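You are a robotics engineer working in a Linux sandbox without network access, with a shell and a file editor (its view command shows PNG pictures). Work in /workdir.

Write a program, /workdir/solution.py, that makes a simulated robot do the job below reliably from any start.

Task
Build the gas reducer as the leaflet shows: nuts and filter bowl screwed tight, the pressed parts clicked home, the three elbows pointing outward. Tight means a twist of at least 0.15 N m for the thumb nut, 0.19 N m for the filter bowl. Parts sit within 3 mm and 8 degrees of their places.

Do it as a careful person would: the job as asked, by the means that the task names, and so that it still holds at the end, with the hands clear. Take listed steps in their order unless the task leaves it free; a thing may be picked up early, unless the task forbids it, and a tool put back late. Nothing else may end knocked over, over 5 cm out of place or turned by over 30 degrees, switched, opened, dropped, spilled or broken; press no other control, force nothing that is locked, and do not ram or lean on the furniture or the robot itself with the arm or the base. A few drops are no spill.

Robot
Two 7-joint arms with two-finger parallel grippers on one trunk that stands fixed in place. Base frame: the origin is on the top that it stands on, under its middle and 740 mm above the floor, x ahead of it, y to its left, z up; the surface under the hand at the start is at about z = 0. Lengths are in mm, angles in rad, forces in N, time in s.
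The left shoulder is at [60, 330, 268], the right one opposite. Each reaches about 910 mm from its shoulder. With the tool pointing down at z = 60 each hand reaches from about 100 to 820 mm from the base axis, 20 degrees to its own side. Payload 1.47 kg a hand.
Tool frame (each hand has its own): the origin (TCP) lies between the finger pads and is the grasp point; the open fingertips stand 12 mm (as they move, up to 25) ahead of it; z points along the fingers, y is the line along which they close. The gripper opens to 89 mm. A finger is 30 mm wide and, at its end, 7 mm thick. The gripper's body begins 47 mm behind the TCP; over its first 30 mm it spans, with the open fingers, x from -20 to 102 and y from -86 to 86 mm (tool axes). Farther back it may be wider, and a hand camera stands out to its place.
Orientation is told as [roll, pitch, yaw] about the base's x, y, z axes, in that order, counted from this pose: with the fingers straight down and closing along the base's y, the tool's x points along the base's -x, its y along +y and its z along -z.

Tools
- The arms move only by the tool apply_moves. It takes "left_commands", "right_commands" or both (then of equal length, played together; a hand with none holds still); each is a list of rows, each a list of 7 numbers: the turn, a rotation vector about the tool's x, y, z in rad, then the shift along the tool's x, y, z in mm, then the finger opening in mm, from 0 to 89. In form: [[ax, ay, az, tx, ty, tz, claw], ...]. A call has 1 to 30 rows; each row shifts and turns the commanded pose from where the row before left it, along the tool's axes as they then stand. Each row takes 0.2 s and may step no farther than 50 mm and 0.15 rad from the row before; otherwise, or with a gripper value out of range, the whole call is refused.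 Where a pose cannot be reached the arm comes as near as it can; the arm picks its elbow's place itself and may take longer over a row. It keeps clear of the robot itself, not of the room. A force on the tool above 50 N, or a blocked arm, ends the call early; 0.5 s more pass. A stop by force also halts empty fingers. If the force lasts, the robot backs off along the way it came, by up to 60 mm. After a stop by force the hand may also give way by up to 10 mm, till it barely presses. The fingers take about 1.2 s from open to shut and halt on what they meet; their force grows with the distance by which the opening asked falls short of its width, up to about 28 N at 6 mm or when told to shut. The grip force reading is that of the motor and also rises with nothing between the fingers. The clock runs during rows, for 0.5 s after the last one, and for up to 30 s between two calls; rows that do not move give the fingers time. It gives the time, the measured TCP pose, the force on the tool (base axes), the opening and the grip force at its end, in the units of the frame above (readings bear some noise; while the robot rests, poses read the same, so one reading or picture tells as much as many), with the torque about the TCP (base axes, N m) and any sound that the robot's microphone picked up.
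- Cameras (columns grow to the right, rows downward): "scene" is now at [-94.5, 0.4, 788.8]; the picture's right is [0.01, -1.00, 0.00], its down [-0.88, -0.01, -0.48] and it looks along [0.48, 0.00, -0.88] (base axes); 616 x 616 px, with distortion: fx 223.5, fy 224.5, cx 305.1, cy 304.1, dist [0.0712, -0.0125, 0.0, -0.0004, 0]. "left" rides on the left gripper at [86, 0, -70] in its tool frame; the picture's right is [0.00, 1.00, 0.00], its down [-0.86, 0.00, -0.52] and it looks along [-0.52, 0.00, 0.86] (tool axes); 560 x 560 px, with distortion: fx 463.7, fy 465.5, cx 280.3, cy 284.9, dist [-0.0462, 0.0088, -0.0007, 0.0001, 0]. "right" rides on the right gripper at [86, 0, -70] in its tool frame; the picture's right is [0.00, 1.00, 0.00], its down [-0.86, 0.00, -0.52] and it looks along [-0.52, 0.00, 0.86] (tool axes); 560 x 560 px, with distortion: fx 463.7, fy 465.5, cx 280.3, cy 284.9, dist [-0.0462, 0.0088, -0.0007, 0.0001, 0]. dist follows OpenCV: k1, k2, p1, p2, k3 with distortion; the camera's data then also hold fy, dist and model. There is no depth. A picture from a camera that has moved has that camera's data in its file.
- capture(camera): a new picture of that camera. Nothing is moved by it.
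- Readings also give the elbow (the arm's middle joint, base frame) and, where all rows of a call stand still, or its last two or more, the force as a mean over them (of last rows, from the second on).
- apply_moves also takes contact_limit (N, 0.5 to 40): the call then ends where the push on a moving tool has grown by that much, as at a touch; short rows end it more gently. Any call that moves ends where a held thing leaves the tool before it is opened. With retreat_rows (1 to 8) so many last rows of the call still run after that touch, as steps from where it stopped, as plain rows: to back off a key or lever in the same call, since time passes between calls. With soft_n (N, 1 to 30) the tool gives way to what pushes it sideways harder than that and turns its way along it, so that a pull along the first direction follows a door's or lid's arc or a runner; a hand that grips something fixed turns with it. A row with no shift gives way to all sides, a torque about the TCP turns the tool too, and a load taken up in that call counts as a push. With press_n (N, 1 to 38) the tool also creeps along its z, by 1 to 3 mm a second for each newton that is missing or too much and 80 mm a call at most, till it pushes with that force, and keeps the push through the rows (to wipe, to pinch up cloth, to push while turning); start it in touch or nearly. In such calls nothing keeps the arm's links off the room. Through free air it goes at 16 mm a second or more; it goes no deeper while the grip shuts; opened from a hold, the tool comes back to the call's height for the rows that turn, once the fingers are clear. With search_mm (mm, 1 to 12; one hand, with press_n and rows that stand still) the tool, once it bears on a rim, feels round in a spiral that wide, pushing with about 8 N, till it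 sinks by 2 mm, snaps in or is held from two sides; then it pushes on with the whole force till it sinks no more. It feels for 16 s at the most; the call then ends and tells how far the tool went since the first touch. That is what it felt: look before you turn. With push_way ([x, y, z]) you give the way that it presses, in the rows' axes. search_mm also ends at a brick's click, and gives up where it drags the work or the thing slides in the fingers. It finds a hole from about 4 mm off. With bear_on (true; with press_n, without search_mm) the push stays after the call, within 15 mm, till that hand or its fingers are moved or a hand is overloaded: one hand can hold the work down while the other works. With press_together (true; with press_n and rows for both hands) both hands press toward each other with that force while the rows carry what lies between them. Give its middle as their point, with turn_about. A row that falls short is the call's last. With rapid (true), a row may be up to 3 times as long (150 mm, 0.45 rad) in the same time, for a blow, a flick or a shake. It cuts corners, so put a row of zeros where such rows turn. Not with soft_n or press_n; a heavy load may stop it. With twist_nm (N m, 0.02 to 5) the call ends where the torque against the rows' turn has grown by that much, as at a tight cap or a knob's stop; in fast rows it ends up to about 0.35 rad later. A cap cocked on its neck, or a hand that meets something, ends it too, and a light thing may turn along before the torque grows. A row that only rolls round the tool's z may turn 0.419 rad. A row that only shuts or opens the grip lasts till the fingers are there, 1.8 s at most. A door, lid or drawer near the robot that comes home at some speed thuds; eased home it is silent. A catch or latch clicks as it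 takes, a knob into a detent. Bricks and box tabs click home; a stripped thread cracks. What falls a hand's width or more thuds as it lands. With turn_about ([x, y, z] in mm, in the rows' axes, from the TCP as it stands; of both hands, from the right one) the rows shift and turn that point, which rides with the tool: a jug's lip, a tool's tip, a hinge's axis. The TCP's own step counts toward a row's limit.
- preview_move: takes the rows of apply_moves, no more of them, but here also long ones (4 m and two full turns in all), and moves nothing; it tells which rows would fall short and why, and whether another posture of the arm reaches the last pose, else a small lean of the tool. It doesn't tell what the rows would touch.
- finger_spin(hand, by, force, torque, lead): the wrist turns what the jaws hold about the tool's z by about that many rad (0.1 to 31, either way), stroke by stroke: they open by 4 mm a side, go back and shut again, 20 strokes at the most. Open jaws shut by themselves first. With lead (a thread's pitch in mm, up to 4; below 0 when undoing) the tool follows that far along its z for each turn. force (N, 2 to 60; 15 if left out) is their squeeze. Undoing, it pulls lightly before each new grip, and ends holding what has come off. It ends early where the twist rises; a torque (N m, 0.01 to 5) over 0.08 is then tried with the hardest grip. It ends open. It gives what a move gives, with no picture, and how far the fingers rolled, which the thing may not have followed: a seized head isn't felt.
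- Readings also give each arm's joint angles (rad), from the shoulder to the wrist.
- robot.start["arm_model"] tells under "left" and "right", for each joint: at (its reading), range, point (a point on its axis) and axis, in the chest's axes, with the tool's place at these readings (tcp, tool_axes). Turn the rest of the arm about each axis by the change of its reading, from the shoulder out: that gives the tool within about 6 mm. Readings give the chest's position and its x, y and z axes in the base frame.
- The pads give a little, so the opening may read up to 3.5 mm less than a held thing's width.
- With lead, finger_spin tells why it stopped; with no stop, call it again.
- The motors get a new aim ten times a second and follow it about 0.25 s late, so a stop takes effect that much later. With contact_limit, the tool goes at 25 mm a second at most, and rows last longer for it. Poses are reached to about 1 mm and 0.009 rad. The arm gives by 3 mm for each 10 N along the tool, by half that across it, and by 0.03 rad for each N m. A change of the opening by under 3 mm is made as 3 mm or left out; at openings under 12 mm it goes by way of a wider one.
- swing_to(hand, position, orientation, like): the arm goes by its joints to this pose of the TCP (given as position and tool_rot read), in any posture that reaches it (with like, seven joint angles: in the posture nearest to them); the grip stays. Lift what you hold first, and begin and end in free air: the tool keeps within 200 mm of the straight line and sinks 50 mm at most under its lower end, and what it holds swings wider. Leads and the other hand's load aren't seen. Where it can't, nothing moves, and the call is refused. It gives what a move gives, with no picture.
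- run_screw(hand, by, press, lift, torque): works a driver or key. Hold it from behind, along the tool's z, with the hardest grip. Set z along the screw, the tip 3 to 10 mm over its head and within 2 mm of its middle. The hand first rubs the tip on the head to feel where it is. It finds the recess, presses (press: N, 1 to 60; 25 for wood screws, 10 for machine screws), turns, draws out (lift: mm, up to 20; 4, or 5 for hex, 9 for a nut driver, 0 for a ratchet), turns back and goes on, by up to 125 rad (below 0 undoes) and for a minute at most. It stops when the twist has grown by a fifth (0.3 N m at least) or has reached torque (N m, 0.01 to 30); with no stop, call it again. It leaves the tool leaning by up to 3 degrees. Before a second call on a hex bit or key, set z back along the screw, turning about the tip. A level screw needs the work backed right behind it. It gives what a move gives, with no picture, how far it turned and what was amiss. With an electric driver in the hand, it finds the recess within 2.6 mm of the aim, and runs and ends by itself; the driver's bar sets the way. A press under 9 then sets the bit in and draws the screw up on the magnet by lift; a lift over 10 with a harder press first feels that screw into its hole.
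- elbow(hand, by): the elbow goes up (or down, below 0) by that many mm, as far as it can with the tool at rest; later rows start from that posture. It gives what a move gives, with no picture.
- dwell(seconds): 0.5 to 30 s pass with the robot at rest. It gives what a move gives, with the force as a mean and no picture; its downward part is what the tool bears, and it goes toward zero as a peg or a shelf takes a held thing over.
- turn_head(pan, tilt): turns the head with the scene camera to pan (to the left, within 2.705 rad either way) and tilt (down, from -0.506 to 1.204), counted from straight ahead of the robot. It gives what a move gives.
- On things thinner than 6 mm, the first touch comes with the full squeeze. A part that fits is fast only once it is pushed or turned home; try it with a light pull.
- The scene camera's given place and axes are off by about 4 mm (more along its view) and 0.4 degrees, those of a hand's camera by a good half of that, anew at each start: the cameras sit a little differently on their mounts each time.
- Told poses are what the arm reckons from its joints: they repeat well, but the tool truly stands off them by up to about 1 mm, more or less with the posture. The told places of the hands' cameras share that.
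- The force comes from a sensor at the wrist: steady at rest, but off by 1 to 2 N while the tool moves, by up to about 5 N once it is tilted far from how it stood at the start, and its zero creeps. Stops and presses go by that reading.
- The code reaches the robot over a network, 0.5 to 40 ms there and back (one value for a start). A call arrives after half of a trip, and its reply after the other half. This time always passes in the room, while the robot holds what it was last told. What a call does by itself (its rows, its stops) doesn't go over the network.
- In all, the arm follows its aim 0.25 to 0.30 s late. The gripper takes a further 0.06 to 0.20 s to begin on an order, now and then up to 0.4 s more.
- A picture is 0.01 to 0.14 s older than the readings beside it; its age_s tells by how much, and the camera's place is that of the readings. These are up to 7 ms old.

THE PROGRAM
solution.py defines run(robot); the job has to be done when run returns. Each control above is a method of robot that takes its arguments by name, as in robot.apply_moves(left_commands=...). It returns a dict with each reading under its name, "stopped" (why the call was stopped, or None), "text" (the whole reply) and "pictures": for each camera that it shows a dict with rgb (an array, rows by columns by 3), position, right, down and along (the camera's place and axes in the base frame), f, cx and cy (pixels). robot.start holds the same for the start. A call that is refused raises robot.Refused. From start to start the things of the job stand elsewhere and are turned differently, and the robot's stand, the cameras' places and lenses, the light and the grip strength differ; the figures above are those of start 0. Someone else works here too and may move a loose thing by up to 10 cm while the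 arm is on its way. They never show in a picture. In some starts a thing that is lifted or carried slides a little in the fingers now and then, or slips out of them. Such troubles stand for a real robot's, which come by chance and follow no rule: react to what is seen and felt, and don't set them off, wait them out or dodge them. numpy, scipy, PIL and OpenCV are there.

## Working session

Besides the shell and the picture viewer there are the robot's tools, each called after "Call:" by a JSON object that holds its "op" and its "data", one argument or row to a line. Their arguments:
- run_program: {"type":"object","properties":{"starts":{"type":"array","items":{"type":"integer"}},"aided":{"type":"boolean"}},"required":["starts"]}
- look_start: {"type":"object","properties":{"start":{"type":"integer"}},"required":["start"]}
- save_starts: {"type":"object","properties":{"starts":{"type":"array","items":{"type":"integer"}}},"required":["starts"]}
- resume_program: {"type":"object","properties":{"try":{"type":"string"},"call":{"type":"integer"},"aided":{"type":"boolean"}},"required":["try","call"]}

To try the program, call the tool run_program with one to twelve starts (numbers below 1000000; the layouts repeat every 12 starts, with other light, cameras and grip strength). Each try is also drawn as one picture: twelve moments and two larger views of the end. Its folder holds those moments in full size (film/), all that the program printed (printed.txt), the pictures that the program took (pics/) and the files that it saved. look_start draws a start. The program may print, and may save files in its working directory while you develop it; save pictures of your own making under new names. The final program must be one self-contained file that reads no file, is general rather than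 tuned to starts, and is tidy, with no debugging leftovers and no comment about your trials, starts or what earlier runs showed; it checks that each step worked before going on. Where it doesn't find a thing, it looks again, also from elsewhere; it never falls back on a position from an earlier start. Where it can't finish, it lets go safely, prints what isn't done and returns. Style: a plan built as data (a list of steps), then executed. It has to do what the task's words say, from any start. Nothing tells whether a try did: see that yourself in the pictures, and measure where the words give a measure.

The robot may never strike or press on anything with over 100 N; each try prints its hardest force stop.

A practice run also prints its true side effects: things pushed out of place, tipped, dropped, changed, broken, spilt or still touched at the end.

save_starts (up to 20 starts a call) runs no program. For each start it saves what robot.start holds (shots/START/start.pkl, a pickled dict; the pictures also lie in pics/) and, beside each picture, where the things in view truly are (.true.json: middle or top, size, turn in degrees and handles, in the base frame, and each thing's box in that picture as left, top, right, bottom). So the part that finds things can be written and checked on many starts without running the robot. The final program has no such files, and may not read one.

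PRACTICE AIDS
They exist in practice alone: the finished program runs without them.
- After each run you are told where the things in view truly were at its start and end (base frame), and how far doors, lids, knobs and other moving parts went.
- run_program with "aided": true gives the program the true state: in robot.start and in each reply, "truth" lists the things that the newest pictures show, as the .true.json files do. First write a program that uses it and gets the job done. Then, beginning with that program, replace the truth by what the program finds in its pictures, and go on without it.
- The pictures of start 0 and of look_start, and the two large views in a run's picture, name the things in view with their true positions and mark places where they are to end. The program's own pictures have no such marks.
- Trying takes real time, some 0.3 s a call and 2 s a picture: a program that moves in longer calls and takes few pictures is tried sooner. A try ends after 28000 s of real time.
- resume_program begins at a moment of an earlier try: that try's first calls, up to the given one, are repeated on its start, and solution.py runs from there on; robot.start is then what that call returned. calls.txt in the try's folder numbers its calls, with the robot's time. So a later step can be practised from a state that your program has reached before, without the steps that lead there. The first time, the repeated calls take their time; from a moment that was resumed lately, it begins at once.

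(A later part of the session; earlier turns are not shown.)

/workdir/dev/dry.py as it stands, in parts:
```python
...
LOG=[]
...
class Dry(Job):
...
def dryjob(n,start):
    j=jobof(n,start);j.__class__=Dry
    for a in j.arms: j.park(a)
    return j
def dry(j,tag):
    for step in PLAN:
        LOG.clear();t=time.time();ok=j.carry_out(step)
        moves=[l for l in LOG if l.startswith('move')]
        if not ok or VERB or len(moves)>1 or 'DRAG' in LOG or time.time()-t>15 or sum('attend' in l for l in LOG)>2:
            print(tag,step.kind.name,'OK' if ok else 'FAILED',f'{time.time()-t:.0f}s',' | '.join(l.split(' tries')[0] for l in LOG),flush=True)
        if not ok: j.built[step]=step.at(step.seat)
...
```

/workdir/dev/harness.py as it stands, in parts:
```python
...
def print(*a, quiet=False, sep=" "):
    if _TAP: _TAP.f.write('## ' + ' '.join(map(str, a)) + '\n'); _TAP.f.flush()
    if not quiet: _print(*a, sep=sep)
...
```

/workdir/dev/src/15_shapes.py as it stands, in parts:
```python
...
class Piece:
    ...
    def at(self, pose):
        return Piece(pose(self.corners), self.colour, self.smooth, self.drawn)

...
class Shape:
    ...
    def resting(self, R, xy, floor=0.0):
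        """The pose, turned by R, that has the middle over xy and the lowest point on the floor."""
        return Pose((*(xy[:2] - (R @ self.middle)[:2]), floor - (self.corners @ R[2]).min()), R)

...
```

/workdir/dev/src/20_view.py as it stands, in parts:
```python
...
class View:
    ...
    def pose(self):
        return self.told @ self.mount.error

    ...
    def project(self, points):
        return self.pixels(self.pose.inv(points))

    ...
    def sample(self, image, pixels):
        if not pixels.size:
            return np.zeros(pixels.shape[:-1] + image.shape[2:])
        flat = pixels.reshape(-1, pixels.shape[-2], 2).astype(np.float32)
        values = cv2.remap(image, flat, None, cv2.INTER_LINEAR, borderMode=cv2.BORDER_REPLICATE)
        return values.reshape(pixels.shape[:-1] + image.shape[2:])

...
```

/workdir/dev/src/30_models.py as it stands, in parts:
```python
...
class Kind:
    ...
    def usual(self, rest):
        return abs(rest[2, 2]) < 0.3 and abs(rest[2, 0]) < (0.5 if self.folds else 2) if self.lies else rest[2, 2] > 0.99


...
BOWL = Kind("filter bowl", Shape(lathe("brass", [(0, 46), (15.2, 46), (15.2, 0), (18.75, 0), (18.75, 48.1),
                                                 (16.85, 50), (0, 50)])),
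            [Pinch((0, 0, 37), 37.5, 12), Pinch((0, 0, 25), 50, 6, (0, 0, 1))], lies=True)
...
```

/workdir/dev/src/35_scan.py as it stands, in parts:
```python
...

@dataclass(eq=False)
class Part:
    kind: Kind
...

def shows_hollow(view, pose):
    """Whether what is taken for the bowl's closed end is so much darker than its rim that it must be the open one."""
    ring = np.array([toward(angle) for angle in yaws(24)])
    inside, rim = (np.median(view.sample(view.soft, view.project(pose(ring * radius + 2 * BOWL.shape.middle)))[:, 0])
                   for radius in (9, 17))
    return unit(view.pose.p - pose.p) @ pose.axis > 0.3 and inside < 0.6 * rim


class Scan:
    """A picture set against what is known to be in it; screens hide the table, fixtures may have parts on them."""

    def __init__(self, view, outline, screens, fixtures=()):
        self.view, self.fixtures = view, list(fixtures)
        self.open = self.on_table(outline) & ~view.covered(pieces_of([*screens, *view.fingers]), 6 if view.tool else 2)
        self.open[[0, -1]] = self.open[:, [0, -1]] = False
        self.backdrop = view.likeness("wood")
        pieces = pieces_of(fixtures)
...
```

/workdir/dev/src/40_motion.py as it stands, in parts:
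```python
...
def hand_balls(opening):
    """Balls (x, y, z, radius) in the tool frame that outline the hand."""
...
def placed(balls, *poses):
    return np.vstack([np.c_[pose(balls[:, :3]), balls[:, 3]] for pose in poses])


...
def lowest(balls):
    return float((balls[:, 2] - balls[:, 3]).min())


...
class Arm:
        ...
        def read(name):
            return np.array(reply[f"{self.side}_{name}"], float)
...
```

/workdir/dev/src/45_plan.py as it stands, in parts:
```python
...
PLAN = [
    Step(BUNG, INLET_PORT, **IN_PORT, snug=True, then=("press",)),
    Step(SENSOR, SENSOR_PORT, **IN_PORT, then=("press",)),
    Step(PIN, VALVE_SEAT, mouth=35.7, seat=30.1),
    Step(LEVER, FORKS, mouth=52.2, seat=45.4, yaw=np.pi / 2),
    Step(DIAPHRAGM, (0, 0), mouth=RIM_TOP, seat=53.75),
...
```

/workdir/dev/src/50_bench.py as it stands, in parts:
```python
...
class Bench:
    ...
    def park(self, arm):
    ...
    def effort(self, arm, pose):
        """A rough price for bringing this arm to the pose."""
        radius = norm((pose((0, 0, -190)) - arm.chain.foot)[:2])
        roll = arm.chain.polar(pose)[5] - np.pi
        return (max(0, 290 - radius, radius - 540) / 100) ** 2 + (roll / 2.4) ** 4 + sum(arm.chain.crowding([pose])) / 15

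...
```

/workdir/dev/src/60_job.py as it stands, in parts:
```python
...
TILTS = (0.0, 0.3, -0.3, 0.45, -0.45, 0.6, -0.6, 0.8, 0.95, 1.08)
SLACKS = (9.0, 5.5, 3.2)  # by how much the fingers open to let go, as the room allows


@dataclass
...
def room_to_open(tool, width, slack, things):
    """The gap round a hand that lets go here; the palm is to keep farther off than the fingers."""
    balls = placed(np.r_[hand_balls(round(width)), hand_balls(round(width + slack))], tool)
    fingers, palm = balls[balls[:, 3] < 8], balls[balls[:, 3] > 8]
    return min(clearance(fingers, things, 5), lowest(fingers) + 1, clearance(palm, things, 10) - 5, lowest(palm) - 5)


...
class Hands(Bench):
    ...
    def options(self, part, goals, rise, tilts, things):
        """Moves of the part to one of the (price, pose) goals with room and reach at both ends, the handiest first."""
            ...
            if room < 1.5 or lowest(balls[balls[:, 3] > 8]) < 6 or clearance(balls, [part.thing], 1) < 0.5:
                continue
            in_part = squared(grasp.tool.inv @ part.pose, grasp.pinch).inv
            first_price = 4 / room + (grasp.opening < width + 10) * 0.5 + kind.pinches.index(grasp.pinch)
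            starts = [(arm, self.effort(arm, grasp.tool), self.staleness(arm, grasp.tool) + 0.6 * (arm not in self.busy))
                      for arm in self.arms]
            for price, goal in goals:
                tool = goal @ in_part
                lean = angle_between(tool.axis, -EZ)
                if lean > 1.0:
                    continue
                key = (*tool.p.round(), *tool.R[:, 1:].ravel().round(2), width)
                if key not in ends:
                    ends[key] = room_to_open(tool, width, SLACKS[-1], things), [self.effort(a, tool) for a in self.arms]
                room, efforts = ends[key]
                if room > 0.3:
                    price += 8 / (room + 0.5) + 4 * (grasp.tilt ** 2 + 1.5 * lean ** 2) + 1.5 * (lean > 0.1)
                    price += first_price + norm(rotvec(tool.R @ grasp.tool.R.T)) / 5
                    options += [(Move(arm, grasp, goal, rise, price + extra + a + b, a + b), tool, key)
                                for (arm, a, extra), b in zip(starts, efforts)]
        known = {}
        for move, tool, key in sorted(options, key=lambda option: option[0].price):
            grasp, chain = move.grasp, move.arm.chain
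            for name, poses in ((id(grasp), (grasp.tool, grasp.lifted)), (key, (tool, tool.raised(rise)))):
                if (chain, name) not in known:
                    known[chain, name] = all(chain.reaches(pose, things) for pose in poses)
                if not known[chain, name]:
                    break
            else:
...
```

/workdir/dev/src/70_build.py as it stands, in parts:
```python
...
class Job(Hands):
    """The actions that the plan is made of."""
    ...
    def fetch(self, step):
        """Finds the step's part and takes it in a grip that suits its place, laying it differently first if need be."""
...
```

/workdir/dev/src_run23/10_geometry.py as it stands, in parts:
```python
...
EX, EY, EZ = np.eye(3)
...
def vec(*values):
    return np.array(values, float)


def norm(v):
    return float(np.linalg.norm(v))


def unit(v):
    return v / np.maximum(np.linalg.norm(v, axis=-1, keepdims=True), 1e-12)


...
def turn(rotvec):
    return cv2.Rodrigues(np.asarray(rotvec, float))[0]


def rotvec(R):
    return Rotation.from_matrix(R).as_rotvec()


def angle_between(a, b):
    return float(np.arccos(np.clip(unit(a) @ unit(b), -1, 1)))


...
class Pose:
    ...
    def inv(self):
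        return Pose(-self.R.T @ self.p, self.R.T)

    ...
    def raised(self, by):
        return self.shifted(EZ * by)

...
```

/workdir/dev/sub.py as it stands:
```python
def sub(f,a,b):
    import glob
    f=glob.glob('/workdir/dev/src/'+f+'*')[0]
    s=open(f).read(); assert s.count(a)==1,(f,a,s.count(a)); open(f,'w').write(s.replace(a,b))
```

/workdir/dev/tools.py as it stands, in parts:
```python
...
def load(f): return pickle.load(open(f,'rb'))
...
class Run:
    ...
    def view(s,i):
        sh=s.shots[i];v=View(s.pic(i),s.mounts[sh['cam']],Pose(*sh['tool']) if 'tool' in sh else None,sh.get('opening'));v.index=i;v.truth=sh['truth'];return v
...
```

```bash
cd /workdir && cat > /tmp/p1.py <<'EOF'
exec(open('/workdir/dev/sub.py').read())
s=open('dev/src/35_scan.py').read()
a=s.index('def shows_hollow');b=s.index('class Scan:')
s=s[:a]+'''def shows_hollow(view, pose):
    """Whether what is taken for the bowl's closed end is so much darker than its wall that it must be the open one."""
    points, normals, _, _ = BOWL.shape.patches
    facing = (unit(pose.inv(view.pose.p) - points) * normals).sum(1) > 0.3
    radii, reds = np.linalg.norm(points[:, :2], axis=1), view.sample(view.soft, view.project(pose(points)))[:, 0]
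    end, wall = reds[facing & (radii < 13) & (normals[:, 2] > 0.9)], reds[facing & (radii > 18)]
    return len(end) > 0 and len(wall) > 0 and np.percentile(end, 25) < 0.42 * np.median(wall)


'''+s[b:]
open('dev/src/35_scan.py','w').write(s)
sub('60','''SLACKS = (9.0, 5.5, 3.2)  # by how much the fingers open to let go, as the room allows
''','''SLACKS = (9.0, 5.5, 3.2)  # by how much the fingers open to let go, as the room allows
HIGHEST_RELEASE = 15.0  # over the table, where a tilted hand can't get lower with a part that it has turned over
''')
sub('60','''@dataclass
class Move:''','''def shortfall(tool, width):
    """By how much a hand has to stay above this pose to keep off the table."""
    balls = placed(hand_balls(round(width)), tool)
    return max(0.0, 0.5 - lowest(balls), 8 - lowest(balls[balls[:, 3] > 8]))


@dataclass
class Move:''')
sub('60','''                    ends[key] = room_to_open(tool, width, SLACKS[-1], things), [self.effort(a, tool) for a in self.arms]
                room, efforts = ends[key]
                if room > 0.3:
                    price += 8 / (room + 0.5) + 4 * (grasp.tilt ** 2 + 1.5 * lean ** 2) + 1.5 * (lean > 0.1)
                    price += first_price + norm(rotvec(tool.R @ grasp.tool.R.T)) / 5
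                    options += [(Move(arm, grasp, goal, rise, price + extra + a + b, a + b), tool, key)
                                for (arm, a, extra), b in zip(starts, efforts)]
''','''                    lift = shortfall(tool, width)
                    room = room_to_open(tool.raised(lift), width, SLACKS[-1], things)
                    ends[key] = lift, room, [self.effort(arm, tool) for arm in self.arms]
                lift, room, efforts = ends[key]
                if room > 0.3 and lift < HIGHEST_RELEASE:
                    price += 8 / (room + 0.5) + 4 * (grasp.tilt ** 2 + 1.5 * lean ** 2) + 1.5 * (lean > 0.1) + lift
                    price += first_price + norm(rotvec(tool.R @ grasp.tool.R.T)) / 5
                    goal, tool = goal.raised(lift), tool.raised(lift)
                    options += [(Move(arm, grasp, goal, rise, price + extra + a + b, a + b), tool, key)
                                for (arm, a, extra), b in zip(starts, efforts)]
''')
sub('60','''                lean = angle_between(tool.axis, -EZ)
                if lean < 1.2 and abs(tool.R[2, 1]) < 0.14 and (not spin or abs(rest[2, 2]) < 0.99):
                    options.append((self.effort(arm, tool) + lean + rank / 2 + 2 * (not load.kind.usual(rest)), goal, tool))
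''','''                lean = angle_between(tool.axis, -EZ)
                if lean < 1.2 and abs(tool.R[2, 1]) < 0.3 and (not spin or abs(rest[2, 2]) < 0.99):
                    lift = shortfall(tool, arm.width)
                    price = self.effort(arm, tool) + lean + rank / 2 + 2 * (not load.kind.usual(rest)) + lift / 3
                    options.append((price + 3 * abs(tool.R[2, 1]), goal.raised(lift), tool.raised(lift)))
''')
EOF
python3 /tmp/p1.py; cat > dev/dryrests.py <<'EOF'
import sys;ks=sys.argv[1:];sys.argv=['x']
exec(open('/workdir/dev/dry.py').read())
sd=Job.set_down
def set_down(s,arm,goal):
    sd(s,arm,goal);p=s.loose[-1];h=p.pose(p.kind.shape.corners)[:,2].min();p.pose=p.pose.raised(-h);LOG.append(f'DROP{h+5:.0f}')
Dry.set_down=set_down
j=dryjob(23,25)
for k in ks:
    k=int(k);step=PLAN[k];kind=step.kind
    for rest in kind.rests:
        if kind.usual(rest): continue
        j.built={s:s.at(s.seat) for s in PLAN[:k]};j.loose=[Part(kind,kind.shape.resting(turn(EZ*.7)@rest,vec(400,-230,0)),{kind:1})]
        for a in j.arms: a.load=None;j.park(a)
        LOG.clear();t=time.time();j.last_seen=vec(0,0,0);j.tried=[]
        try: j.fetch(step);ok='OK'
        except Trouble as e: ok='FAILED '+str(e)
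        print(kind.name,rest[2].round(1),ok,f'{time.time()-t:.0f}s',*[('t'+l.split()[5]+'/'+l.split()[7][:2] if l.startswith('move') else l.replace('no move ','n')) for l in LOG],flush=True)
EOF
(timeout 570 python3 dev/dryrests.py 0 1 2 3 4 5 6 7 >/tmp/dA.txt 2>&1 & timeout 570 python3 dev/dryrests.py 8 12 13 14 15 16 17 > /tmp/dB.txt 2>&1; wait); cut -c1-170 /tmp/dA.txt /tmp/dB.txt
```

```text
inlet bung [ 0.  0. -1.] OK 11s n0 t1.08/31 DROP7 t0.95/31
inlet bung [0. 0. 1.] OK 1s t0.0/31
temperature sensor [ 0.  0. -1.] OK 10s n0 t1.08/29 DROP10 t0.95/29
temperature sensor [0. 0. 1.] OK 1s t0.0/29
valve pin [-1. -0. -0.] OK 3s n0 t1.08/25 DROP6 t0.0/25
valve pin [ 0.  0. -1.] OK 7s n0 n0 t1.08/25 DROP10 n0 t1.08/25 DROP6 t0.0/25
valve lever [ 0.  0. -1.] OK 16s n0 n0 t1.08/57 DROP10 n0 t1.08/57 DROP12 t0.45/24
valve lever [-0.2 -1.   0. ] OK 6s n0 t1.08/57 DROP12 t0.0/24
valve lever [-0.2  1.   0. ] OK 6s n0 t1.08/57 DROP12 t0.0/24
valve lever [ 0.8 -0.5  0. ] FAILED no grip was found for the valve lever 22s n0 n0 n0 n0 DRAG n0 n0 n0 n0 DRAG n0 n0 n0 n0 DRAG n0 n0 n0 n0 DRAG n0 n0 n0 n0 DRAG
valve lever [0.8 0.5 0. ] FAILED no grip was found for the valve lever 22s n0 n0 n0 n0 DRAG n0 n0 n0 n0 DRAG n0 n0 n0 n0 DRAG n0 n0 n0 n0 DRAG n0 n0 n0 n0 DRAG
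valve lever [1. 0. 0.] OK 14s n0 n0 n0 n0 DRAG n0 t0.95/24 DROP14 t0.0/24
valve lever [-1.  0.  0.] FAILED no grip was found for the valve lever 27s n0 n0 n0 n0 DRAG n0 n0 n0 n0 DRAG n0 n0 n0 n0 DRAG n0 n0 n0 n0 DRAG n0 n0 n0 n0 DRAG
diaphragm [ 0.  0. -1.] FAILED no grip was found for the diaphragm 39s n0 n0 n0 n0 DRAG n0 n0 n0 n0 DRAG n0 n0 n0 n0 DRAG n0 n0 n0 n0 DRAG n0 n0 n0 n0 DRAG
diaphragm [-0.6 -0.  -0.8] FAILED no grip was found for the diaphragm 34s n0 n0 n0 n0 DRAG n0 n0 n0 n0 DRAG n0 n0 n0 n0 DRAG n0 n0 n0 n0 DRAG n0 n0 n0 n0 DRAG
main spring [-1.  0.  0.] OK 0s t-0.6/38
spring seat [ 0.  0. -1.] OK 16s n0 t1.08/38 DROP4 t0.95/38
spring seat [-0.7 -0.   0.7] OK 0s t-0.6/38
spring seat [-1.  0.  0.] OK 0s t0.95/38
cover [-0.8  0.  -0.6] FAILED no grip was found for the cover 8s n0 n0 n0 n0 DRAG n0 n0 n0 n0 DRAG n0 n0 n0 n0 DRAG n0 n0 n0 n0 DRAG n0 n0 n0 n0 DRAG
cover [-0.5 -0.4 -0.8] FAILED no grip was found for the cover 9s n0 n0 n0 n0 DRAG n0 n0 n0 n0 DRAG n0 n0 n0 n0 DRAG n0 n0 n0 n0 DRAG n0 n0 n0 n0 DRAG
cover [-0.5  0.4 -0.8] FAILED no grip was found for the cover 9s n0 n0 n0 n0 DRAG n0 n0 n0 n0 DRAG n0 n0 n0 n0 DRAG n0 n0 n0 n0 DRAG n0 n0 n0 n0 DRAG
cover [ 0.  0. -1.] FAILED no grip was found for the cover 10s n0 n0 n0 n0 DRAG n0 n0 n0 n0 DRAG n0 n0 n0 n0 DRAG n0 n0 n0 n0 DRAG n0 n0 n0 n0 DRAG
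thumb nut [ 0.  0. -1.] OK 5s n0 n0 t1.08/34 DROP6 n0 t1.08/34 DROP9 t0.0/34
thumb nut [-0.7 -0.   0.7] OK 0s t0.0/34
thumb nut [-1.  0. -0.] OK 3s n0 t1.08/34 DROP9 t0.0/34
adjuster cap [ 0.  0. -1.] OK 8s n0 n0 t1.08/34 DROP7 n0 t-0.6/34 DROP14 t0.0/34
adjuster cap [-1.  0.  0.] OK 3s n0 t1.08/34 DROP10 t0.0/34
filter element [-1.  0.  0.] OK 1s t0.95/37
ring magnet [-1. -0.  0.] OK 1s t1.08/34
filter bowl [ 0.  0. -1.] OK 16s n0 t-0.6/51 DROP3 t0.95/51
filter bowl [0. 0. 1.] OK 1s t0.0/51
gas elbow [-0.2 -0.  -1. ] OK 24s n0 t1.08/53 DROP14 t0.95/53
gas elbow [1.  0.1 0. ] OK 3s t-0.6/32
gas elbow [ 0.7 -0.1 -0.7] OK 22s n0 t0.8/32 DROP0 t0.95/32
gas elbow [-1.  0.  0.] FAILED no grip was found for the gas elbow 34s n0 n0 DRAG n0 n0 DRAG n0 n0 DRAG n0 n0 DRAG n0 n0 DRAG
water elbow [-0.2  0.  -1. ] OK 24s n0 t1.08/53 DROP12 t0.95/53
water elbow [1.  0.1 0. ] OK 0s t0.8/32
water elbow [ 0.7 -0.1 -0.7] OK 23s n0 t0.8/32 DROP0 t0.95/32
water elbow [-1.  0.  0.] FAILED no grip was found for the water elbow 35s n0 n0 DRAG n0 n0 DRAG n0 n0 DRAG n0 n0 DRAG n0 n0 DRAG
```

```bash
cd /workdir && ls dev dev/src && wc -l dev/src/*.py && cat dev/src/00_head.py dev/src/10_geometry.py dev/src/15_shapes.py
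```

```text
dev:
base0.py
build.sh
cal0.pkl
cal0z.pkl
dry.py
dryrests.py
e1.py
e10.py
e2.py
e3.py
e4.py
e5.py
e6.py
e7.py
e8.py
e9.py
fitbody.py
fitparts.py
harness.py
holds.py
holdset.py
mont.py
presses.py
sec.sh
src
src_run23
sub.py
testscan.py
tools.py

dev/src:
00_head.py
10_geometry.py
15_shapes.py
20_view.py
30_models.py
35_scan.py
40_motion.py
45_plan.py
50_bench.py
60_job.py
70_build.py
    13 dev/src/00_head.py
    98 dev/src/10_geometry.py
   160 dev/src/15_shapes.py
   242 dev/src/20_view.py
   142 dev/src/30_models.py
   201 dev/src/35_scan.py
   337 dev/src/40_motion.py
    51 dev/src/45_plan.py
   230 dev/src/50_bench.py
   376 dev/src/60_job.py
   298 dev/src/70_build.py
  2148 total
"""Builds the gas reducer as its leaflet shows."""

import copy
import itertools
from dataclasses import dataclass, field
from functools import cached_property, lru_cache, partial

import cv2
import numpy as np
from scipy import ndimage
from scipy.spatial import ConvexHull, cKDTree
from scipy.spatial.transform import Rotation

# ---------------------------------------------------------------- geometry

EX, EY, EZ = np.eye(3)
DOWN = np.diag([-1.0, 1.0, -1.0])


def first(entry):
    return entry[0]


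def vec(*values):
    return np.array(values, float)


def norm(v):
    return float(np.linalg.norm(v))


def unit(v):
    return v / np.maximum(np.linalg.norm(v, axis=-1, keepdims=True), 1e-12)


def wrap(angle, period=2 * np.pi):
    return (angle + period / 2) % period - period / 2


def turn(rotvec):
    return cv2.Rodrigues(np.asarray(rotvec, float))[0]


def rotvec(R):
    return Rotation.from_matrix(R).as_rotvec()


def angle_between(a, b):
    return float(np.arccos(np.clip(unit(a) @ unit(b), -1, 1)))


def heading(v):
    return float(np.arctan2(v[1], v[0]))


def toward(angle):
    return vec(np.cos(angle), np.sin(angle), 0)


def yaws(count):
    return np.arange(count) * 2 * np.pi / count


def swing(a, b):
    """The shortest turn that takes direction a to direction b."""
    return turn(unit(np.cross(a, b)) * angle_between(a, b))


def attitude(yaw, tilt=0.0):
    """Tool axes; a positive tilt raises the camera's side of the hand."""
    return turn(EZ * yaw) @ turn(EY * tilt) @ DOWN


class Pose:
    def __init__(self, p=(0, 0, 0), R=None):
        self.p = np.array(p, float)
        self.R = np.eye(3) if R is None else np.array(R, float)

    def __call__(self, points):
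        return np.asarray(points, float) @ self.R.T + self.p

    def __matmul__(self, other):
        return Pose(self(other.p), self.R @ other.R)

    @property
    def inv(self):
        return Pose(-self.R.T @ self.p, self.R.T)

    @property
    def axis(self):
        return self.R[:, 2]

    @property
    def yaw(self):
        return heading(self.R[:, 1]) - np.pi / 2

    def shifted(self, by):
        return Pose(self.p + by, self.R)

    def raised(self, by):
        return self.shifted(EZ * by)

    def turned(self, by, about):
        Q = turn(by)
        return Pose(about + Q @ (self.p - about), Q @ self.R)


def flat_pose(x, y, z=0.0, yaw=0.0):
    return Pose((x, y, z), turn(EZ * yaw))


# ---------------------------------------------------------------- shapes

@dataclass
class Piece:
    """A skin of quadrilaterals: corners[i, j] is corner j of ring i, rings counted from the underside."""
    corners: np.ndarray
    colour: str
    smooth: bool = True
    drawn: bool = True

    def at(self, pose):
        return Piece(pose(self.corners), self.colour, self.smooth, self.drawn)

    @cached_property
    def dots(self):
        """The corners, and further points along the long edges."""
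        here = self.corners.reshape(-1, 3)
        return np.vstack([here] + [spread(here, np.roll(self.corners, 1, k).reshape(-1, 3), 15)[0] for k in (0, 1)])


def lathe(colour, profile, x=0.0, y=0.0, sides=None, drawn=True):
    """A turned piece from (radius, height) pairs that run out along the underside, up, and in along the top."""
    r, z = np.array(profile, float).T
    count = sides or (24 if r.max() < 14 else 48)
    a = np.arange(count) * 2 * np.pi / count
    r = r * (1 if sides else 1 + 3.3 / count ** 2)
    corners = np.stack([np.outer(r, np.cos(a)) + x, np.outer(r, np.sin(a)) + y, np.outer(z, np.ones(count))], -1)
    return Piece(corners, colour, not sides, drawn)


def rod(colour, radius, z0, z1, x=0.0, y=0.0, bevel=0.0, **options):
    edge = [(radius, z1 - bevel), (radius - bevel, z1)] if bevel else [(radius, z1)]
    return lathe(colour, [(0, z0), (radius, z0), *edge, (0, z1)], x, y, **options)


def tube(colour, inner, outer, z0, z1, x=0.0, y=0.0):
    half = (z0 + z1) / 2
    return lathe(colour, [(inner, half), (inner, z0), (outer, z0), (outer, z1), (inner, z1), (inner, half)], x, y)


def coil(colour, inner, outer, height):
    """A tube whose ends are rounded like wire."""
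    wire = (outer - inner) / 2
    end = [(outer - wire - wire * np.cos(a), wire - wire * np.sin(a)) for a in yaws(12)[:7]]
    return lathe(colour, [(inner, height / 2), *end, *((r, height - z) for r, z in end[::-1]), (inner, height / 2)])


def brick(colour, x0, x1, y0, y1, z0, z1, drawn=True):
    (x0, x1), (y0, y1) = sorted((x0, x1)), sorted((y0, y1))
    ring = np.array([(x0, y0), (x1, y0), (x1, y1), (x0, y1)], float)
    middle = np.tile(ring.mean(0), (4, 1))
    rings = [np.c_[xy, np.full(4, z)] for xy, z in ((middle, z0), (ring, z0), (ring, z1), (middle, z1))]
    return Piece(np.array(rings), colour, False, drawn)


def wedge(colour, toe, heel, half_width, z0, z1):
    """A piece that rises along x from its toe to its upright heel."""
    piece = brick(colour, toe, heel, -half_width, half_width, z0, z1)
    piece.corners[2:, :, 0] = heel - (heel - piece.corners[2:, :, 0]) * 0.005
    return piece


def spread(starts, ends, spacing):
    """Evenly spaced points on line segments, with the segment and the length that each stands for."""
    lengths = np.linalg.norm(ends - starts, axis=1)
    counts = np.where(lengths > 0.05, np.maximum(1, np.round(lengths / spacing)), 0).astype(int)
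    owner = np.repeat(np.arange(len(starts)), counts)
    share = (np.arange(counts.sum()) - np.repeat(np.cumsum(counts) - counts, counts) + 0.5) / counts[owner]
    return starts[owner] + (ends - starts)[owner] * share[:, None], owner, (lengths / np.maximum(counts, 1))[owner]


class Shape:
    def __init__(self, *pieces, spacing=1.6):
        self.pieces, self.spacing = pieces, spacing
        quads, normals, colours, edges = [], [], [], []
        for piece in pieces:
            here, beside = piece.corners, np.roll(piece.corners, -1, 1)
            quad = np.stack([here[:-1], beside[:-1], beside[1:], here[1:]], 2)
            normal = unit(np.cross(quad[:, :, 2] - quad[:, :, 0], quad[:, :, 3] - quad[:, :, 1]))
            quads.append(quad.reshape(-1, 4, 3))
            normals.append(normal.reshape(-1, 3))
            colours += [piece.colour] * len(quads[-1])
            rings = (here[1:-1], beside[1:-1], normal[:-1], normal[1:], True)
            seams = (here[:-1], here[1:], np.roll(normal, 1, 1), normal, not piece.smooth)
            for *arrays, creased in (rings, seams) if piece.drawn else ():
                a, b, left, right = (array.reshape(-1, 3) for array in arrays)
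                points, i, lengths = spread(a, b, spacing)
                sharp = creased & ((left * right).sum(1) < 0.8)
                edges.append((points, unit(b - a)[i], left[i], right[i], sharp[i], lengths))
        self.quads, self.normals = np.vstack(quads), np.vstack(normals)
        self.palette, self.colours = np.unique(colours, return_inverse=True)
        self.points, self.ways, self.left, self.right, self.sharp, self.lengths = map(np.concatenate, zip(*edges))
        self.corners = np.unique(self.quads.reshape(-1, 3).round(2), axis=0)
        self.middle = (self.corners.min(0) + self.corners.max(0)) / 2
        self.half = self.corners.max(0) - self.middle
        self.radius = float(np.linalg.norm(self.corners - self.middle, axis=1).max())

    @cached_property
    def patches(self):
        """Points spread over the surface, with their normals, colours and areas."""
        a, b, c, d = self.quads.transpose(1, 0, 2)
        low, high = (a + b) / 2, (c + d) / 2
        middles, strip, heights = spread(low, high, self.spacing)
        share = np.linalg.norm(middles - low[strip], axis=1) / np.linalg.norm(high - low, axis=1)[strip]
        starts, ends = (u[strip] + (v - u)[strip] * share[:, None] for u, v in ((a, d), (b, c)))
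        points, row, widths = spread(starts, ends, self.spacing)
        return points, self.normals[strip[row]], self.colours[strip[row]], widths * heights[row]

    def thinned(self, spacing):
        points = np.r_[self.corners, self.points, self.patches[0]]
        return points[np.unique((points / spacing).round(), axis=0, return_index=True)[1]]

    @cached_property
    def balls(self):
        points = self.thinned(5)
        return np.c_[points, np.zeros(len(points))]

    @cached_property
    def tree(self):
        return cKDTree(self.thinned(1.5))

    @cached_property
    def weight_centre(self):
        points, _, _, areas = self.patches
        return np.average(points, 0, areas)

    def resting(self, R, xy, floor=0.0):
        """The pose, turned by R, that has the middle over xy and the lowest point on the floor."""
        return Pose((*(xy[:2] - (R @ self.middle)[:2]), floor - (self.corners @ R[2]).min()), R)

    def hides(self, eye, points):
        """Which points lie behind this shape as seen from the eye, all in the shape's own frame."""
        hidden = np.zeros(len(points), bool)
        sight = points - eye
        reach = np.linalg.norm(sight, axis=1)
        sight = sight / reach[:, None]
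        near = np.flatnonzero(np.linalg.norm(np.cross(sight, self.middle - eye), axis=1) < self.radius)
        offsets = ((self.quads[:, 0] - eye) * self.normals).sum(1)
        facing = offsets < 0
        corners, normals, offsets = unit(self.quads[facing] - eye), self.normals[facing], offsets[facing]
        centres = unit(corners.sum(1))
        i, j = np.nonzero(sight[near] @ centres.T >= np.einsum("qck,qk->qc", corners, centres).min(1))
        i = near[i]
        walls = np.cross(corners, np.roll(corners, -1, 1))
        inside = (np.einsum("nck,nk->nc", walls[j], sight[i]) <= 1e-12).all(1)
        slope = np.minimum((normals[j] * sight[i]).sum(1), -1e-9)
        hidden[i[inside & (offsets[j] / slope < reach[i] - 0.7)]] = True
        return hidden


@lru_cache(maxsize=64)
def finger_shape(opening, margin=0.0):
    tip, half, m = tip_reach(opening), opening / 2, margin
    return Shape(*(brick("black", -wide - m, wide + m, side * (half + inner - m), side * (half + outer + m),
                         tip - back, tip - front + m)
                   for side in (-1, 1)
                   for wide, inner, outer, front, back in ((15, 0, 6.5, 0, 41), (8, 6, 12.5, 10, 41),
                                                           (16, 0, 19, 39, 75), (8, 12, 48, 44, 85))))
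```

```bash
cd /workdir && cat dev/src/45_plan.py dev/src/70_build.py
```

```text
# ---------------------------------------------------------------- the plan

@dataclass(eq=False)
class Step:
    """A part, its place on the body and what is done to it once it is set in. Heights are those of its underside."""
    kind: Kind
    place: tuple
    mouth: float  # where it first meets its guide on the way down
    seat: float  # where it is home
    proud: float = 0.0  # how far above its seat it stands when it is only set in
    snug: bool = False  # whether it has to be pushed even so far
    leeway: float = 1.3  # how much too high it may be felt without a search for the way in
    then: tuple = ()
    yaw: float = 0.0
    pitch: float = 0.0
    torque: float = 0.0

    def at(self, height, yaw=0.0):
        return flat_pose(*self.place, height, self.yaw + yaw)

    def admits(self, pose):
        """Whether a part in this pose is set in as it should be."""
        off = pose.p - self.at(self.seat).p
        return norm(off[:2]) < 2.5 and -3 < off[2] < self.proud + 2.8 + 2 * self.snug and pose.axis[2] > np.cos(0.12)


ATTEMPTS = 5  # at each step
TORQUE_MARGIN = 1.5
UPRIGHT_ONLY = (PIN, COVER, NUT, CAP)  # set in with the fingers straight down
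IN_PORT = dict(mouth=PORT_TOP, seat=PORT_TOP - 9, proud=1.5)

PLAN = [
    Step(BUNG, INLET_PORT, **IN_PORT, snug=True, then=("press",)),
    Step(SENSOR, SENSOR_PORT, **IN_PORT, then=("press",)),
    Step(PIN, VALVE_SEAT, mouth=35.7, seat=30.1),
    Step(LEVER, FORKS, mouth=52.2, seat=45.4, yaw=np.pi / 2),
    Step(DIAPHRAGM, (0, 0), mouth=RIM_TOP, seat=53.75),
    Step(SPRING, (0, 0), mouth=75.75, seat=57.75),
    Step(SPRING_SEAT, (0, 0), mouth=87.45, seat=82.45),
    Step(COVER, (0, 0), mouth=72.0, seat=59.2),
    *(Step(NUT, stud, mouth=72.0, seat=65.5, proud=5.8, leeway=-3, then=("screw",), pitch=1.0, torque=0.15)
      for stud in STUDS),
    Step(CAP, (0, 0), mouth=112.2, seat=103.1, proud=1.7, then=("press",)),
    Step(ELEMENT, FILTER_POST, mouth=75.5, seat=37.8),
    Step(MAGNET, FILTER_POST, mouth=75.5, seat=63.8),
    Step(BOWL, FILTER_POST, mouth=37.8, seat=32.0, proud=4.3, leeway=4, then=("screw",), pitch=1.5, torque=0.19),
    Step(GAS_ELBOW, GAS_PORT, **IN_PORT, then=("point", "press"), yaw=np.pi),
    *(Step(WATER_ELBOW, port, **IN_PORT, then=("point", "press"), yaw=-np.pi / 2) for port in WATER_PORTS),
]


# ---------------------------------------------------------------- building

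class Job(Hands):
    """The actions that the plan is made of."""

    def __init__(self, robot):
        super().__init__(robot)
        self.last_seen = None  # where to begin looking for the part in work
        self.astray = None  # that part, where it was left askew on the body

    def prepare(self):
        def all_found():
            kinds = [part.kind for part in self.loose if part.whole]
            return all(kinds.count(kind) >= sum(step.kind is kind for step in PLAN) for kind in KINDS)

        self.find_fixtures()
        views = [view for arm in self.arms for view in self.calibrate(arm)]
        guesses = [self.fixtures[LEAFLET].shifted((x, y, 0)) for x in (-8, 4) for y in (-12, 0, 12)]
        found = best_fit(fit(LEAFLET, guess, views, (10, 10, 0, 0, 0, 0.03), (25, 15, 8, 4, 2)) for guess in guesses)
        dbg('leaflet', found.pose.p, found.pose.p - self.fixtures[LEAFLET].p, round(found.score, 2), round(found.shown))
        if found.score > 0.42 and found.shown > 400:
            self.fixtures[LEAFLET] = found.pose
        self.survey(self.body((-60, 0, 0)), 380, all_found)

    def sight_body(self, arm, view):
        """Corrects the body's place as this camera sees it from here."""
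        others = self.assembly() + ([(arm.load.kind.shape, arm.pose @ arm.load.pose)] if arm.load else [])
        found = fit(BODY, self.body, [view], (2, 2, 0.7, 0, 0, 0.01), (8, 5, 3, 2), others)
        dbg('body', found.pose.p, round(found.pose.yaw, 4), round(found.score, 2), round(found.shown))
        if found.score > 0.35 and found.shown > 400:
            self.fixtures[BODY] = found.pose

    def top_near(self, step):
        """The height of the tallest thing over which the step's part comes down."""
        tops = [step.mouth]
        for shape, pose in [(BODY, Pose())] + [(done.kind.shape, pose) for done, pose in self.built.items()]:
            points = pose(shape.balls[:, :3])
            tops += list(points[np.linalg.norm(points[:, :2] - step.place, axis=1) < step.kind.shape.radius + 8, 2])
        return max(tops)

    def aims(self, step, pose):
        """The priced poses in which a part that now lies like this may be let go, the rise over them and the tilts."""
        kind = step.kind
        if "point" in step.then:
            turns = [(abs(yaw) + bool(yaw), yaw) for yaw in np.arange(-3, 4) / 3]
        else:
            turns = [(0, yaw + (0 if kind.folds else pose.yaw)) for yaw in yaws(kind.folds or 24)]
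        height = step.seat + step.proud
        if pose.axis[2] < 0.9:
            height = max(height, step.mouth - 5)
        goals = [(price, self.body @ step.at(height, yaw)) for price, yaw in turns]
        return goals, max(self.top_near(step) + 16, TRAVEL_HEIGHT) - height, (0.0,) if kind in UPRIGHT_ONLY else TILTS

    def held_height(self, arm):
        if not arm.load:
            raise Trouble("the part left the fingers on its way in")
        return (self.body.inv @ arm.pose @ arm.load.pose).p[2]

    def insert(self, step, move):
        """Brings the held part over its place and feels it in."""
        arm, wanted, rest = move.arm, self.body.inv @ move.goal, step.seat + step.proud
        for _ in range(3):
            self.sight_body(arm, self.bring(arm, self.body @ wanted, move.rise))
            tool = self.body @ wanted @ arm.load.pose.inv
            if room_to_open(tool, arm.width, 0, self.things()) < -0.5:
                raise Trouble(f"the {step.kind.name} sits askew in the fingers")
            arm.line(tool.raised(move.rise - 2))
            arm.line(tool.raised(self.top_near(step) + 3 - wanted.p[2]), step=10, rest=2)
            stopped = arm.feel(tool.raised(rest - 3.5 - wanted.p[2]))
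            dbg('touch', stopped, (self.body.inv @ arm.pose @ arm.load.pose).p - step.at(rest).p if arm.load else None)
            for leeway in (step.leeway, 1.3, 1.3):
                before = self.held_height(arm)
                if not stopped or before < rest + leeway or step.snug:
                    break
                reply = arm.send(arm.still(4), press_n=6, search_mm=4, push_way=(-arm.pose.R[2]).tolist())
                dbg('search', (self.body.inv @ arm.pose @ arm.load.pose).p - step.at(rest).p if arm.load else None, str(reply['stopped'])[28:90])
                if self.held_height(arm) > before - 2:
                    break
            for force in (5, 10, 15, 20, 25, 30, 35) if step.snug else ():
                if step.seat < self.held_height(arm) < step.mouth + 1 - force / 8 and not arm.clicks:
                    arm.push(force)
                    dbg('pushed', force, (self.body.inv @ arm.pose @ arm.load.pose).p - step.at(rest).p if arm.load else None, arm.force, arm.clicks)
            entered = self.held_height(arm) < max(rest + 1.5, rest + step.leeway, step.mouth - 3)
            arm.relax()
            dbg('relaxed', (self.body.inv @ arm.pose @ arm.load.pose).p - step.at(rest).p if arm.load else None, arm.force - arm.unloaded)
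            self.held_height(arm)
            if entered:
                return
            self.carry(arm, straight(arm.aim, Pose((*arm.aim.p[:2], tool.p[2] + move.rise), arm.aim.R), step=10))
        raise Trouble(f"the {step.kind.name} does not go in")

    def measure(self, step, views, yaw):
        """The fit, in the body's frame, of the part that should stand at its place with about this yaw."""
        shape, spin = step.kind.shape, 0.1 * bool(step.kind.folds)
        others = [(BODY, Pose())] + [(done.kind.shape, pose) for done, pose in self.built.items() if done is not step]

        def best(guesses, shift, tilt):
            return best_fit(fit(shape, guess, views, (shift, shift, 1.5, tilt, tilt, spin), (7, 5, 3, 2), others)
                            for guess in guesses)

        upright = [flat_pose(*step.place, height, yaw) for height in np.arange(step.seat, step.seat + step.proud + 6, 2.5)]
        found = best(upright, 0.3, 0.015)
        if found.score < 0.6:
            leaning = [pose.turned(toward(way) * 0.18, pose.p) for pose in upright[::2] for way in yaws(6)]
            askew = best(upright + leaning * (len(views) > 1), 1.5, 0.08)
            found = askew if askew.score > found.score + 0.06 else found
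        dbg('measure', len(views), found.pose.p - step.at(step.seat).p, found.pose.axis[:2] * 57.3, 'yaw', round(wrap(found.pose.yaw - step.yaw) * 57.3, 1), round(found.score, 2), round(found.shown))
        return found

    def examine(self, arm, step):
        """Makes sure that the step's part stands in its place, looking from other sides where in doubt."""
        pose, view, views = self.built[step], arm.look(), []
        for turned in (None, 1.6, -3.2):
            if turned:
                top = self.body(pose((0, 0, 2 * step.kind.shape.half[2] + 2)))
                view = self.watch(top, 200, along=[arm.pose.yaw + turned], arms=[arm]) or view
            self.sight_body(arm, view)
            views.append(view.within(self.body))
            found = self.measure(step, views, pose.yaw)
            if found.score > 0.45 and step.admits(found.pose):
                self.built[step] = found.pose
                return
        del self.built[step]
        if found.score > 0.45:
            self.astray = Part(step.kind, self.body @ found.pose, {step.kind: 1.0}, view=view)
            self.loose.append(self.astray)
            raise Trouble(f"the {step.kind.name} stands askew")
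        raise Trouble(f"the {step.kind.name} does not show in its place")

    def fetch(self, step):
        """Finds the step's part and takes it in a grip that suits its place, laying it differently first if need be."""
        aims = partial(self.aims, step)
        for laid in range(5):
            part, self.astray = self.astray or self.find(step.kind, self.last_seen), None
            self.last_seen = part.middle
            for arm in self.busy:
                if arm.drift > 1.3:
                    self.park(arm)
            move = self.choose(part, *aims(part.pose), easy=laid < 2)
            detour = None if move else self.detour(part, aims)
            move = move or detour or self.choose(part, *aims(part.pose))
            if not move:
                self.drag_clear(part)
                continue
            self.pick(part, move)
            if not detour:
                return move
            self.last_seen = move.goal.p
            self.set_down(move.arm, move.goal)
        raise Trouble(f"no grip was found for the {step.kind.name}")

    def set_in(self, step):
        move = self.fetch(step)
        for arm in self.arms:
            arm.clicks = 0
        try:
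            self.insert(step, move)
            left_at = self.let_go(move.arm).pose
        except Trouble as trouble:
            if move.arm.load or norm((move.arm.pose.p - move.goal.p)[:2]) > 40:
                raise
            print(f"{step.kind.name}: {trouble} over its place")
            left_at = move.goal
            move.arm.rise(max(3.0, move.goal.p[2] + move.rise + 35 - move.arm.pose.p[2]))
            move.arm.grip(move.grasp.pinch.width + 29)
        self.built[step] = self.body.inv @ left_at
        self.examine(move.arm, step)

    def attend(self, step, sweeps):
        """Stands over the handiest of the sweeps, given in the body's frame, and looks at the body from there."""
        arm, sweep = self.stand_over(sweeps, step, self.body)
        self.sight_body(arm, arm.look())
        arm.grip(sweep.opening)
        return arm, sweep

    def straddle(self, step, sweeps):
        """Lowers the open fingers round the step's part, to the start of the handiest of the sweeps."""
        arm, sweep = self.attend(step, sweeps)
        tool = self.body @ sweep.tools[0]
        arm.line(tool.raised(30))
        if arm.line(tool, rest=2, contact_limit=5)["stopped"]:
            raise Trouble(f"the fingers met something beside the {step.kind.name}")
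        return arm, sweep

    def turnings(self, step):
        """Ways to turn an elbow in its port outward, wholly or in part."""
        height, error = self.built[step].p[2], wrap(self.built[step].yaw - step.yaw)
        shares = (0, 0.3, 0.5, 0.7) if abs(error) > 0.4 else (0,)
        for pinch, yaw, aside, left in itertools.product(step.kind.pinches[:2], yaws(2), (0, 6, -6, 10, -10), shares):
            hold = grasp_at(Pose(), pinch, yaw, 0.0, aside).tool
            yield Sweep([step.at(height, angle) @ hold for angle in np.linspace(error, error * left, 8)],
                        pinch.width + 7, 6 * left + abs(aside) / 10 + 2 * step.kind.pinches.index(pinch))

    def point(self, step):
        """Turns an elbow in its port till it points outward."""
        for _ in range(6):
            if abs(wrap(self.built[step].yaw - step.yaw)) < 0.05:
                return
            arm, sweep = self.straddle(step, self.turnings(step))
            arm.grip(sweep.opening - 11)
            arm.send(arm.rows(through([arm.aim] + [self.body @ tool for tool in sweep.tools[1:]])) + arm.still(2))
            arm.load = Part(step.kind, sweep.tools[0].inv @ self.built.pop(step))
            self.built[step] = self.body.inv @ self.let_go(arm).pose
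            self.examine(arm, step)
        raise Trouble(f"the {step.kind.name} does not turn to point outward")

    def press(self, step):
        """Presses on the part's top with the shut fingers, harder and harder, till it clicks."""
        if any(arm.clicks for arm in self.arms):
            return
        top = self.built[step]((0, 0, 2 * step.kind.shape.half[2])) + EZ * tip_reach(0)
        to_go = max(0.5, self.built[step].p[2] - step.seat)
        arm, sweep = self.attend(step, [Sweep([Pose(top - EZ * down, attitude(yaw)) for down in (0, to_go)], 0)
                                        for yaw in yaws(16)])
        tool = self.body @ sweep.tools[0]
        arm.line(tool.raised(6), step=15, rest=2)
        arm.feel(tool.raised(-5))
        dbg('top', round(self.body.inv(arm.pose.p)[2] - tip_reach(0) - 2 * step.kind.shape.half[2] - step.seat, 2))
        for force in (12, 18, 24, 29, 34, 38, 38):
            if not arm.clicks:
                arm.push(force)
                dbg('pressed', force, round(self.body.inv(arm.pose.p)[2] - tip_reach(0) - 2 * step.kind.shape.half[2] - step.seat, 2), arm.force, arm.clicks)
        if arm.clicks:
            arm.push(15)
        arm.relax()
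        arm.line(tool.raised(25), step=10, rest=2)
        arm.grip(50)
        self.examine(arm, step)
        if not arm.clicks:
            raise Trouble(f"the {step.kind.name} did not click")

    def screw(self, step):
        """Runs a nut or the bowl down its thread and tightens it."""
        pinch, height = step.kind.pinches[0], self.built[step].p[2]
        to_go, tight = height - step.seat, 0
        arm, sweep = self.straddle(step, [Sweep([grasp.tool, grasp.tool.raised(-to_go)], pinch.width + 9)
                                          for grasp in grasps([pinch], step.at(height), [0.0])])
        seated = sweep.tools[-1]
        for _ in range(6):
            reply = arm.note(self.robot.finger_spin(hand=arm.side, by=25, force=20, lead=step.pitch,
                                                    torque=step.torque * TORQUE_MARGIN))
            dbg('spun', self.body.inv(arm.pose.p) - seated.p, reply.get('fingers rolled'), reply['stopped'])
            to_go = max(0.0, to_go - step.pitch * reply["fingers rolled"] / (2 * np.pi))
            tight = tight + 1 if "torque" in (reply["stopped"] or "") else 0
            if tight == 2:
                break
            arm.line(self.body @ seated.raised(to_go), rest=2)
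        arm.rise(50, rest=3)
        self.examine(arm, step)
        if tight < 2 or self.built[step].p[2] > step.seat + 2.2:
            raise Trouble(f"the {step.kind.name} did not come tight on its seat")

    def recover(self):
        """Frees the hands after something has gone wrong."""
        for arm in self.busy:
            self.last_seen = arm.pose.p * (1, 1, 0)
            self.withdraw(arm)
            if arm.load:
                self.put_aside(arm)

    def carry_out(self, step):
        """Does one step of the plan, trying again where it can; tells whether it is done."""
        self.last_seen, self.tried = self.body(step.at(0).p), []
        for attempt in range(ATTEMPTS):
            try:
                dbg('=====', step.kind.name)
                if attempt:
                    self.recover()
                for arm in self.busy:
                    if arm.drift > 1.3 or attempt > 2:
                        self.park(arm)
                if step not in self.built:
                    self.set_in(step)
                for action in step.then:
                    getattr(self, action)(step)
                return True
            except (Trouble, self.robot.Refused) as trouble:
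                print(f"{step.kind.name}: {trouble}")
        return False

    def stand_back(self):
        for action in (self.recover, *(lambda arm=arm: self.park(arm) for arm in self.busy)):
            try:
                action()
            except (Trouble, self.robot.Refused) as trouble:
                print(trouble)


def run(robot):
    job, to_do = Job(robot), list(PLAN)
    try:
        job.prepare()
        while to_do and job.carry_out(to_do[0]):
            to_do.pop(0)
    except (Trouble, robot.Refused) as trouble:
        print(trouble)
    job.stand_back()
    print("Not done: " + ", ".join(step.kind.name for step in to_do) if to_do else "The gas reducer is built.")
```

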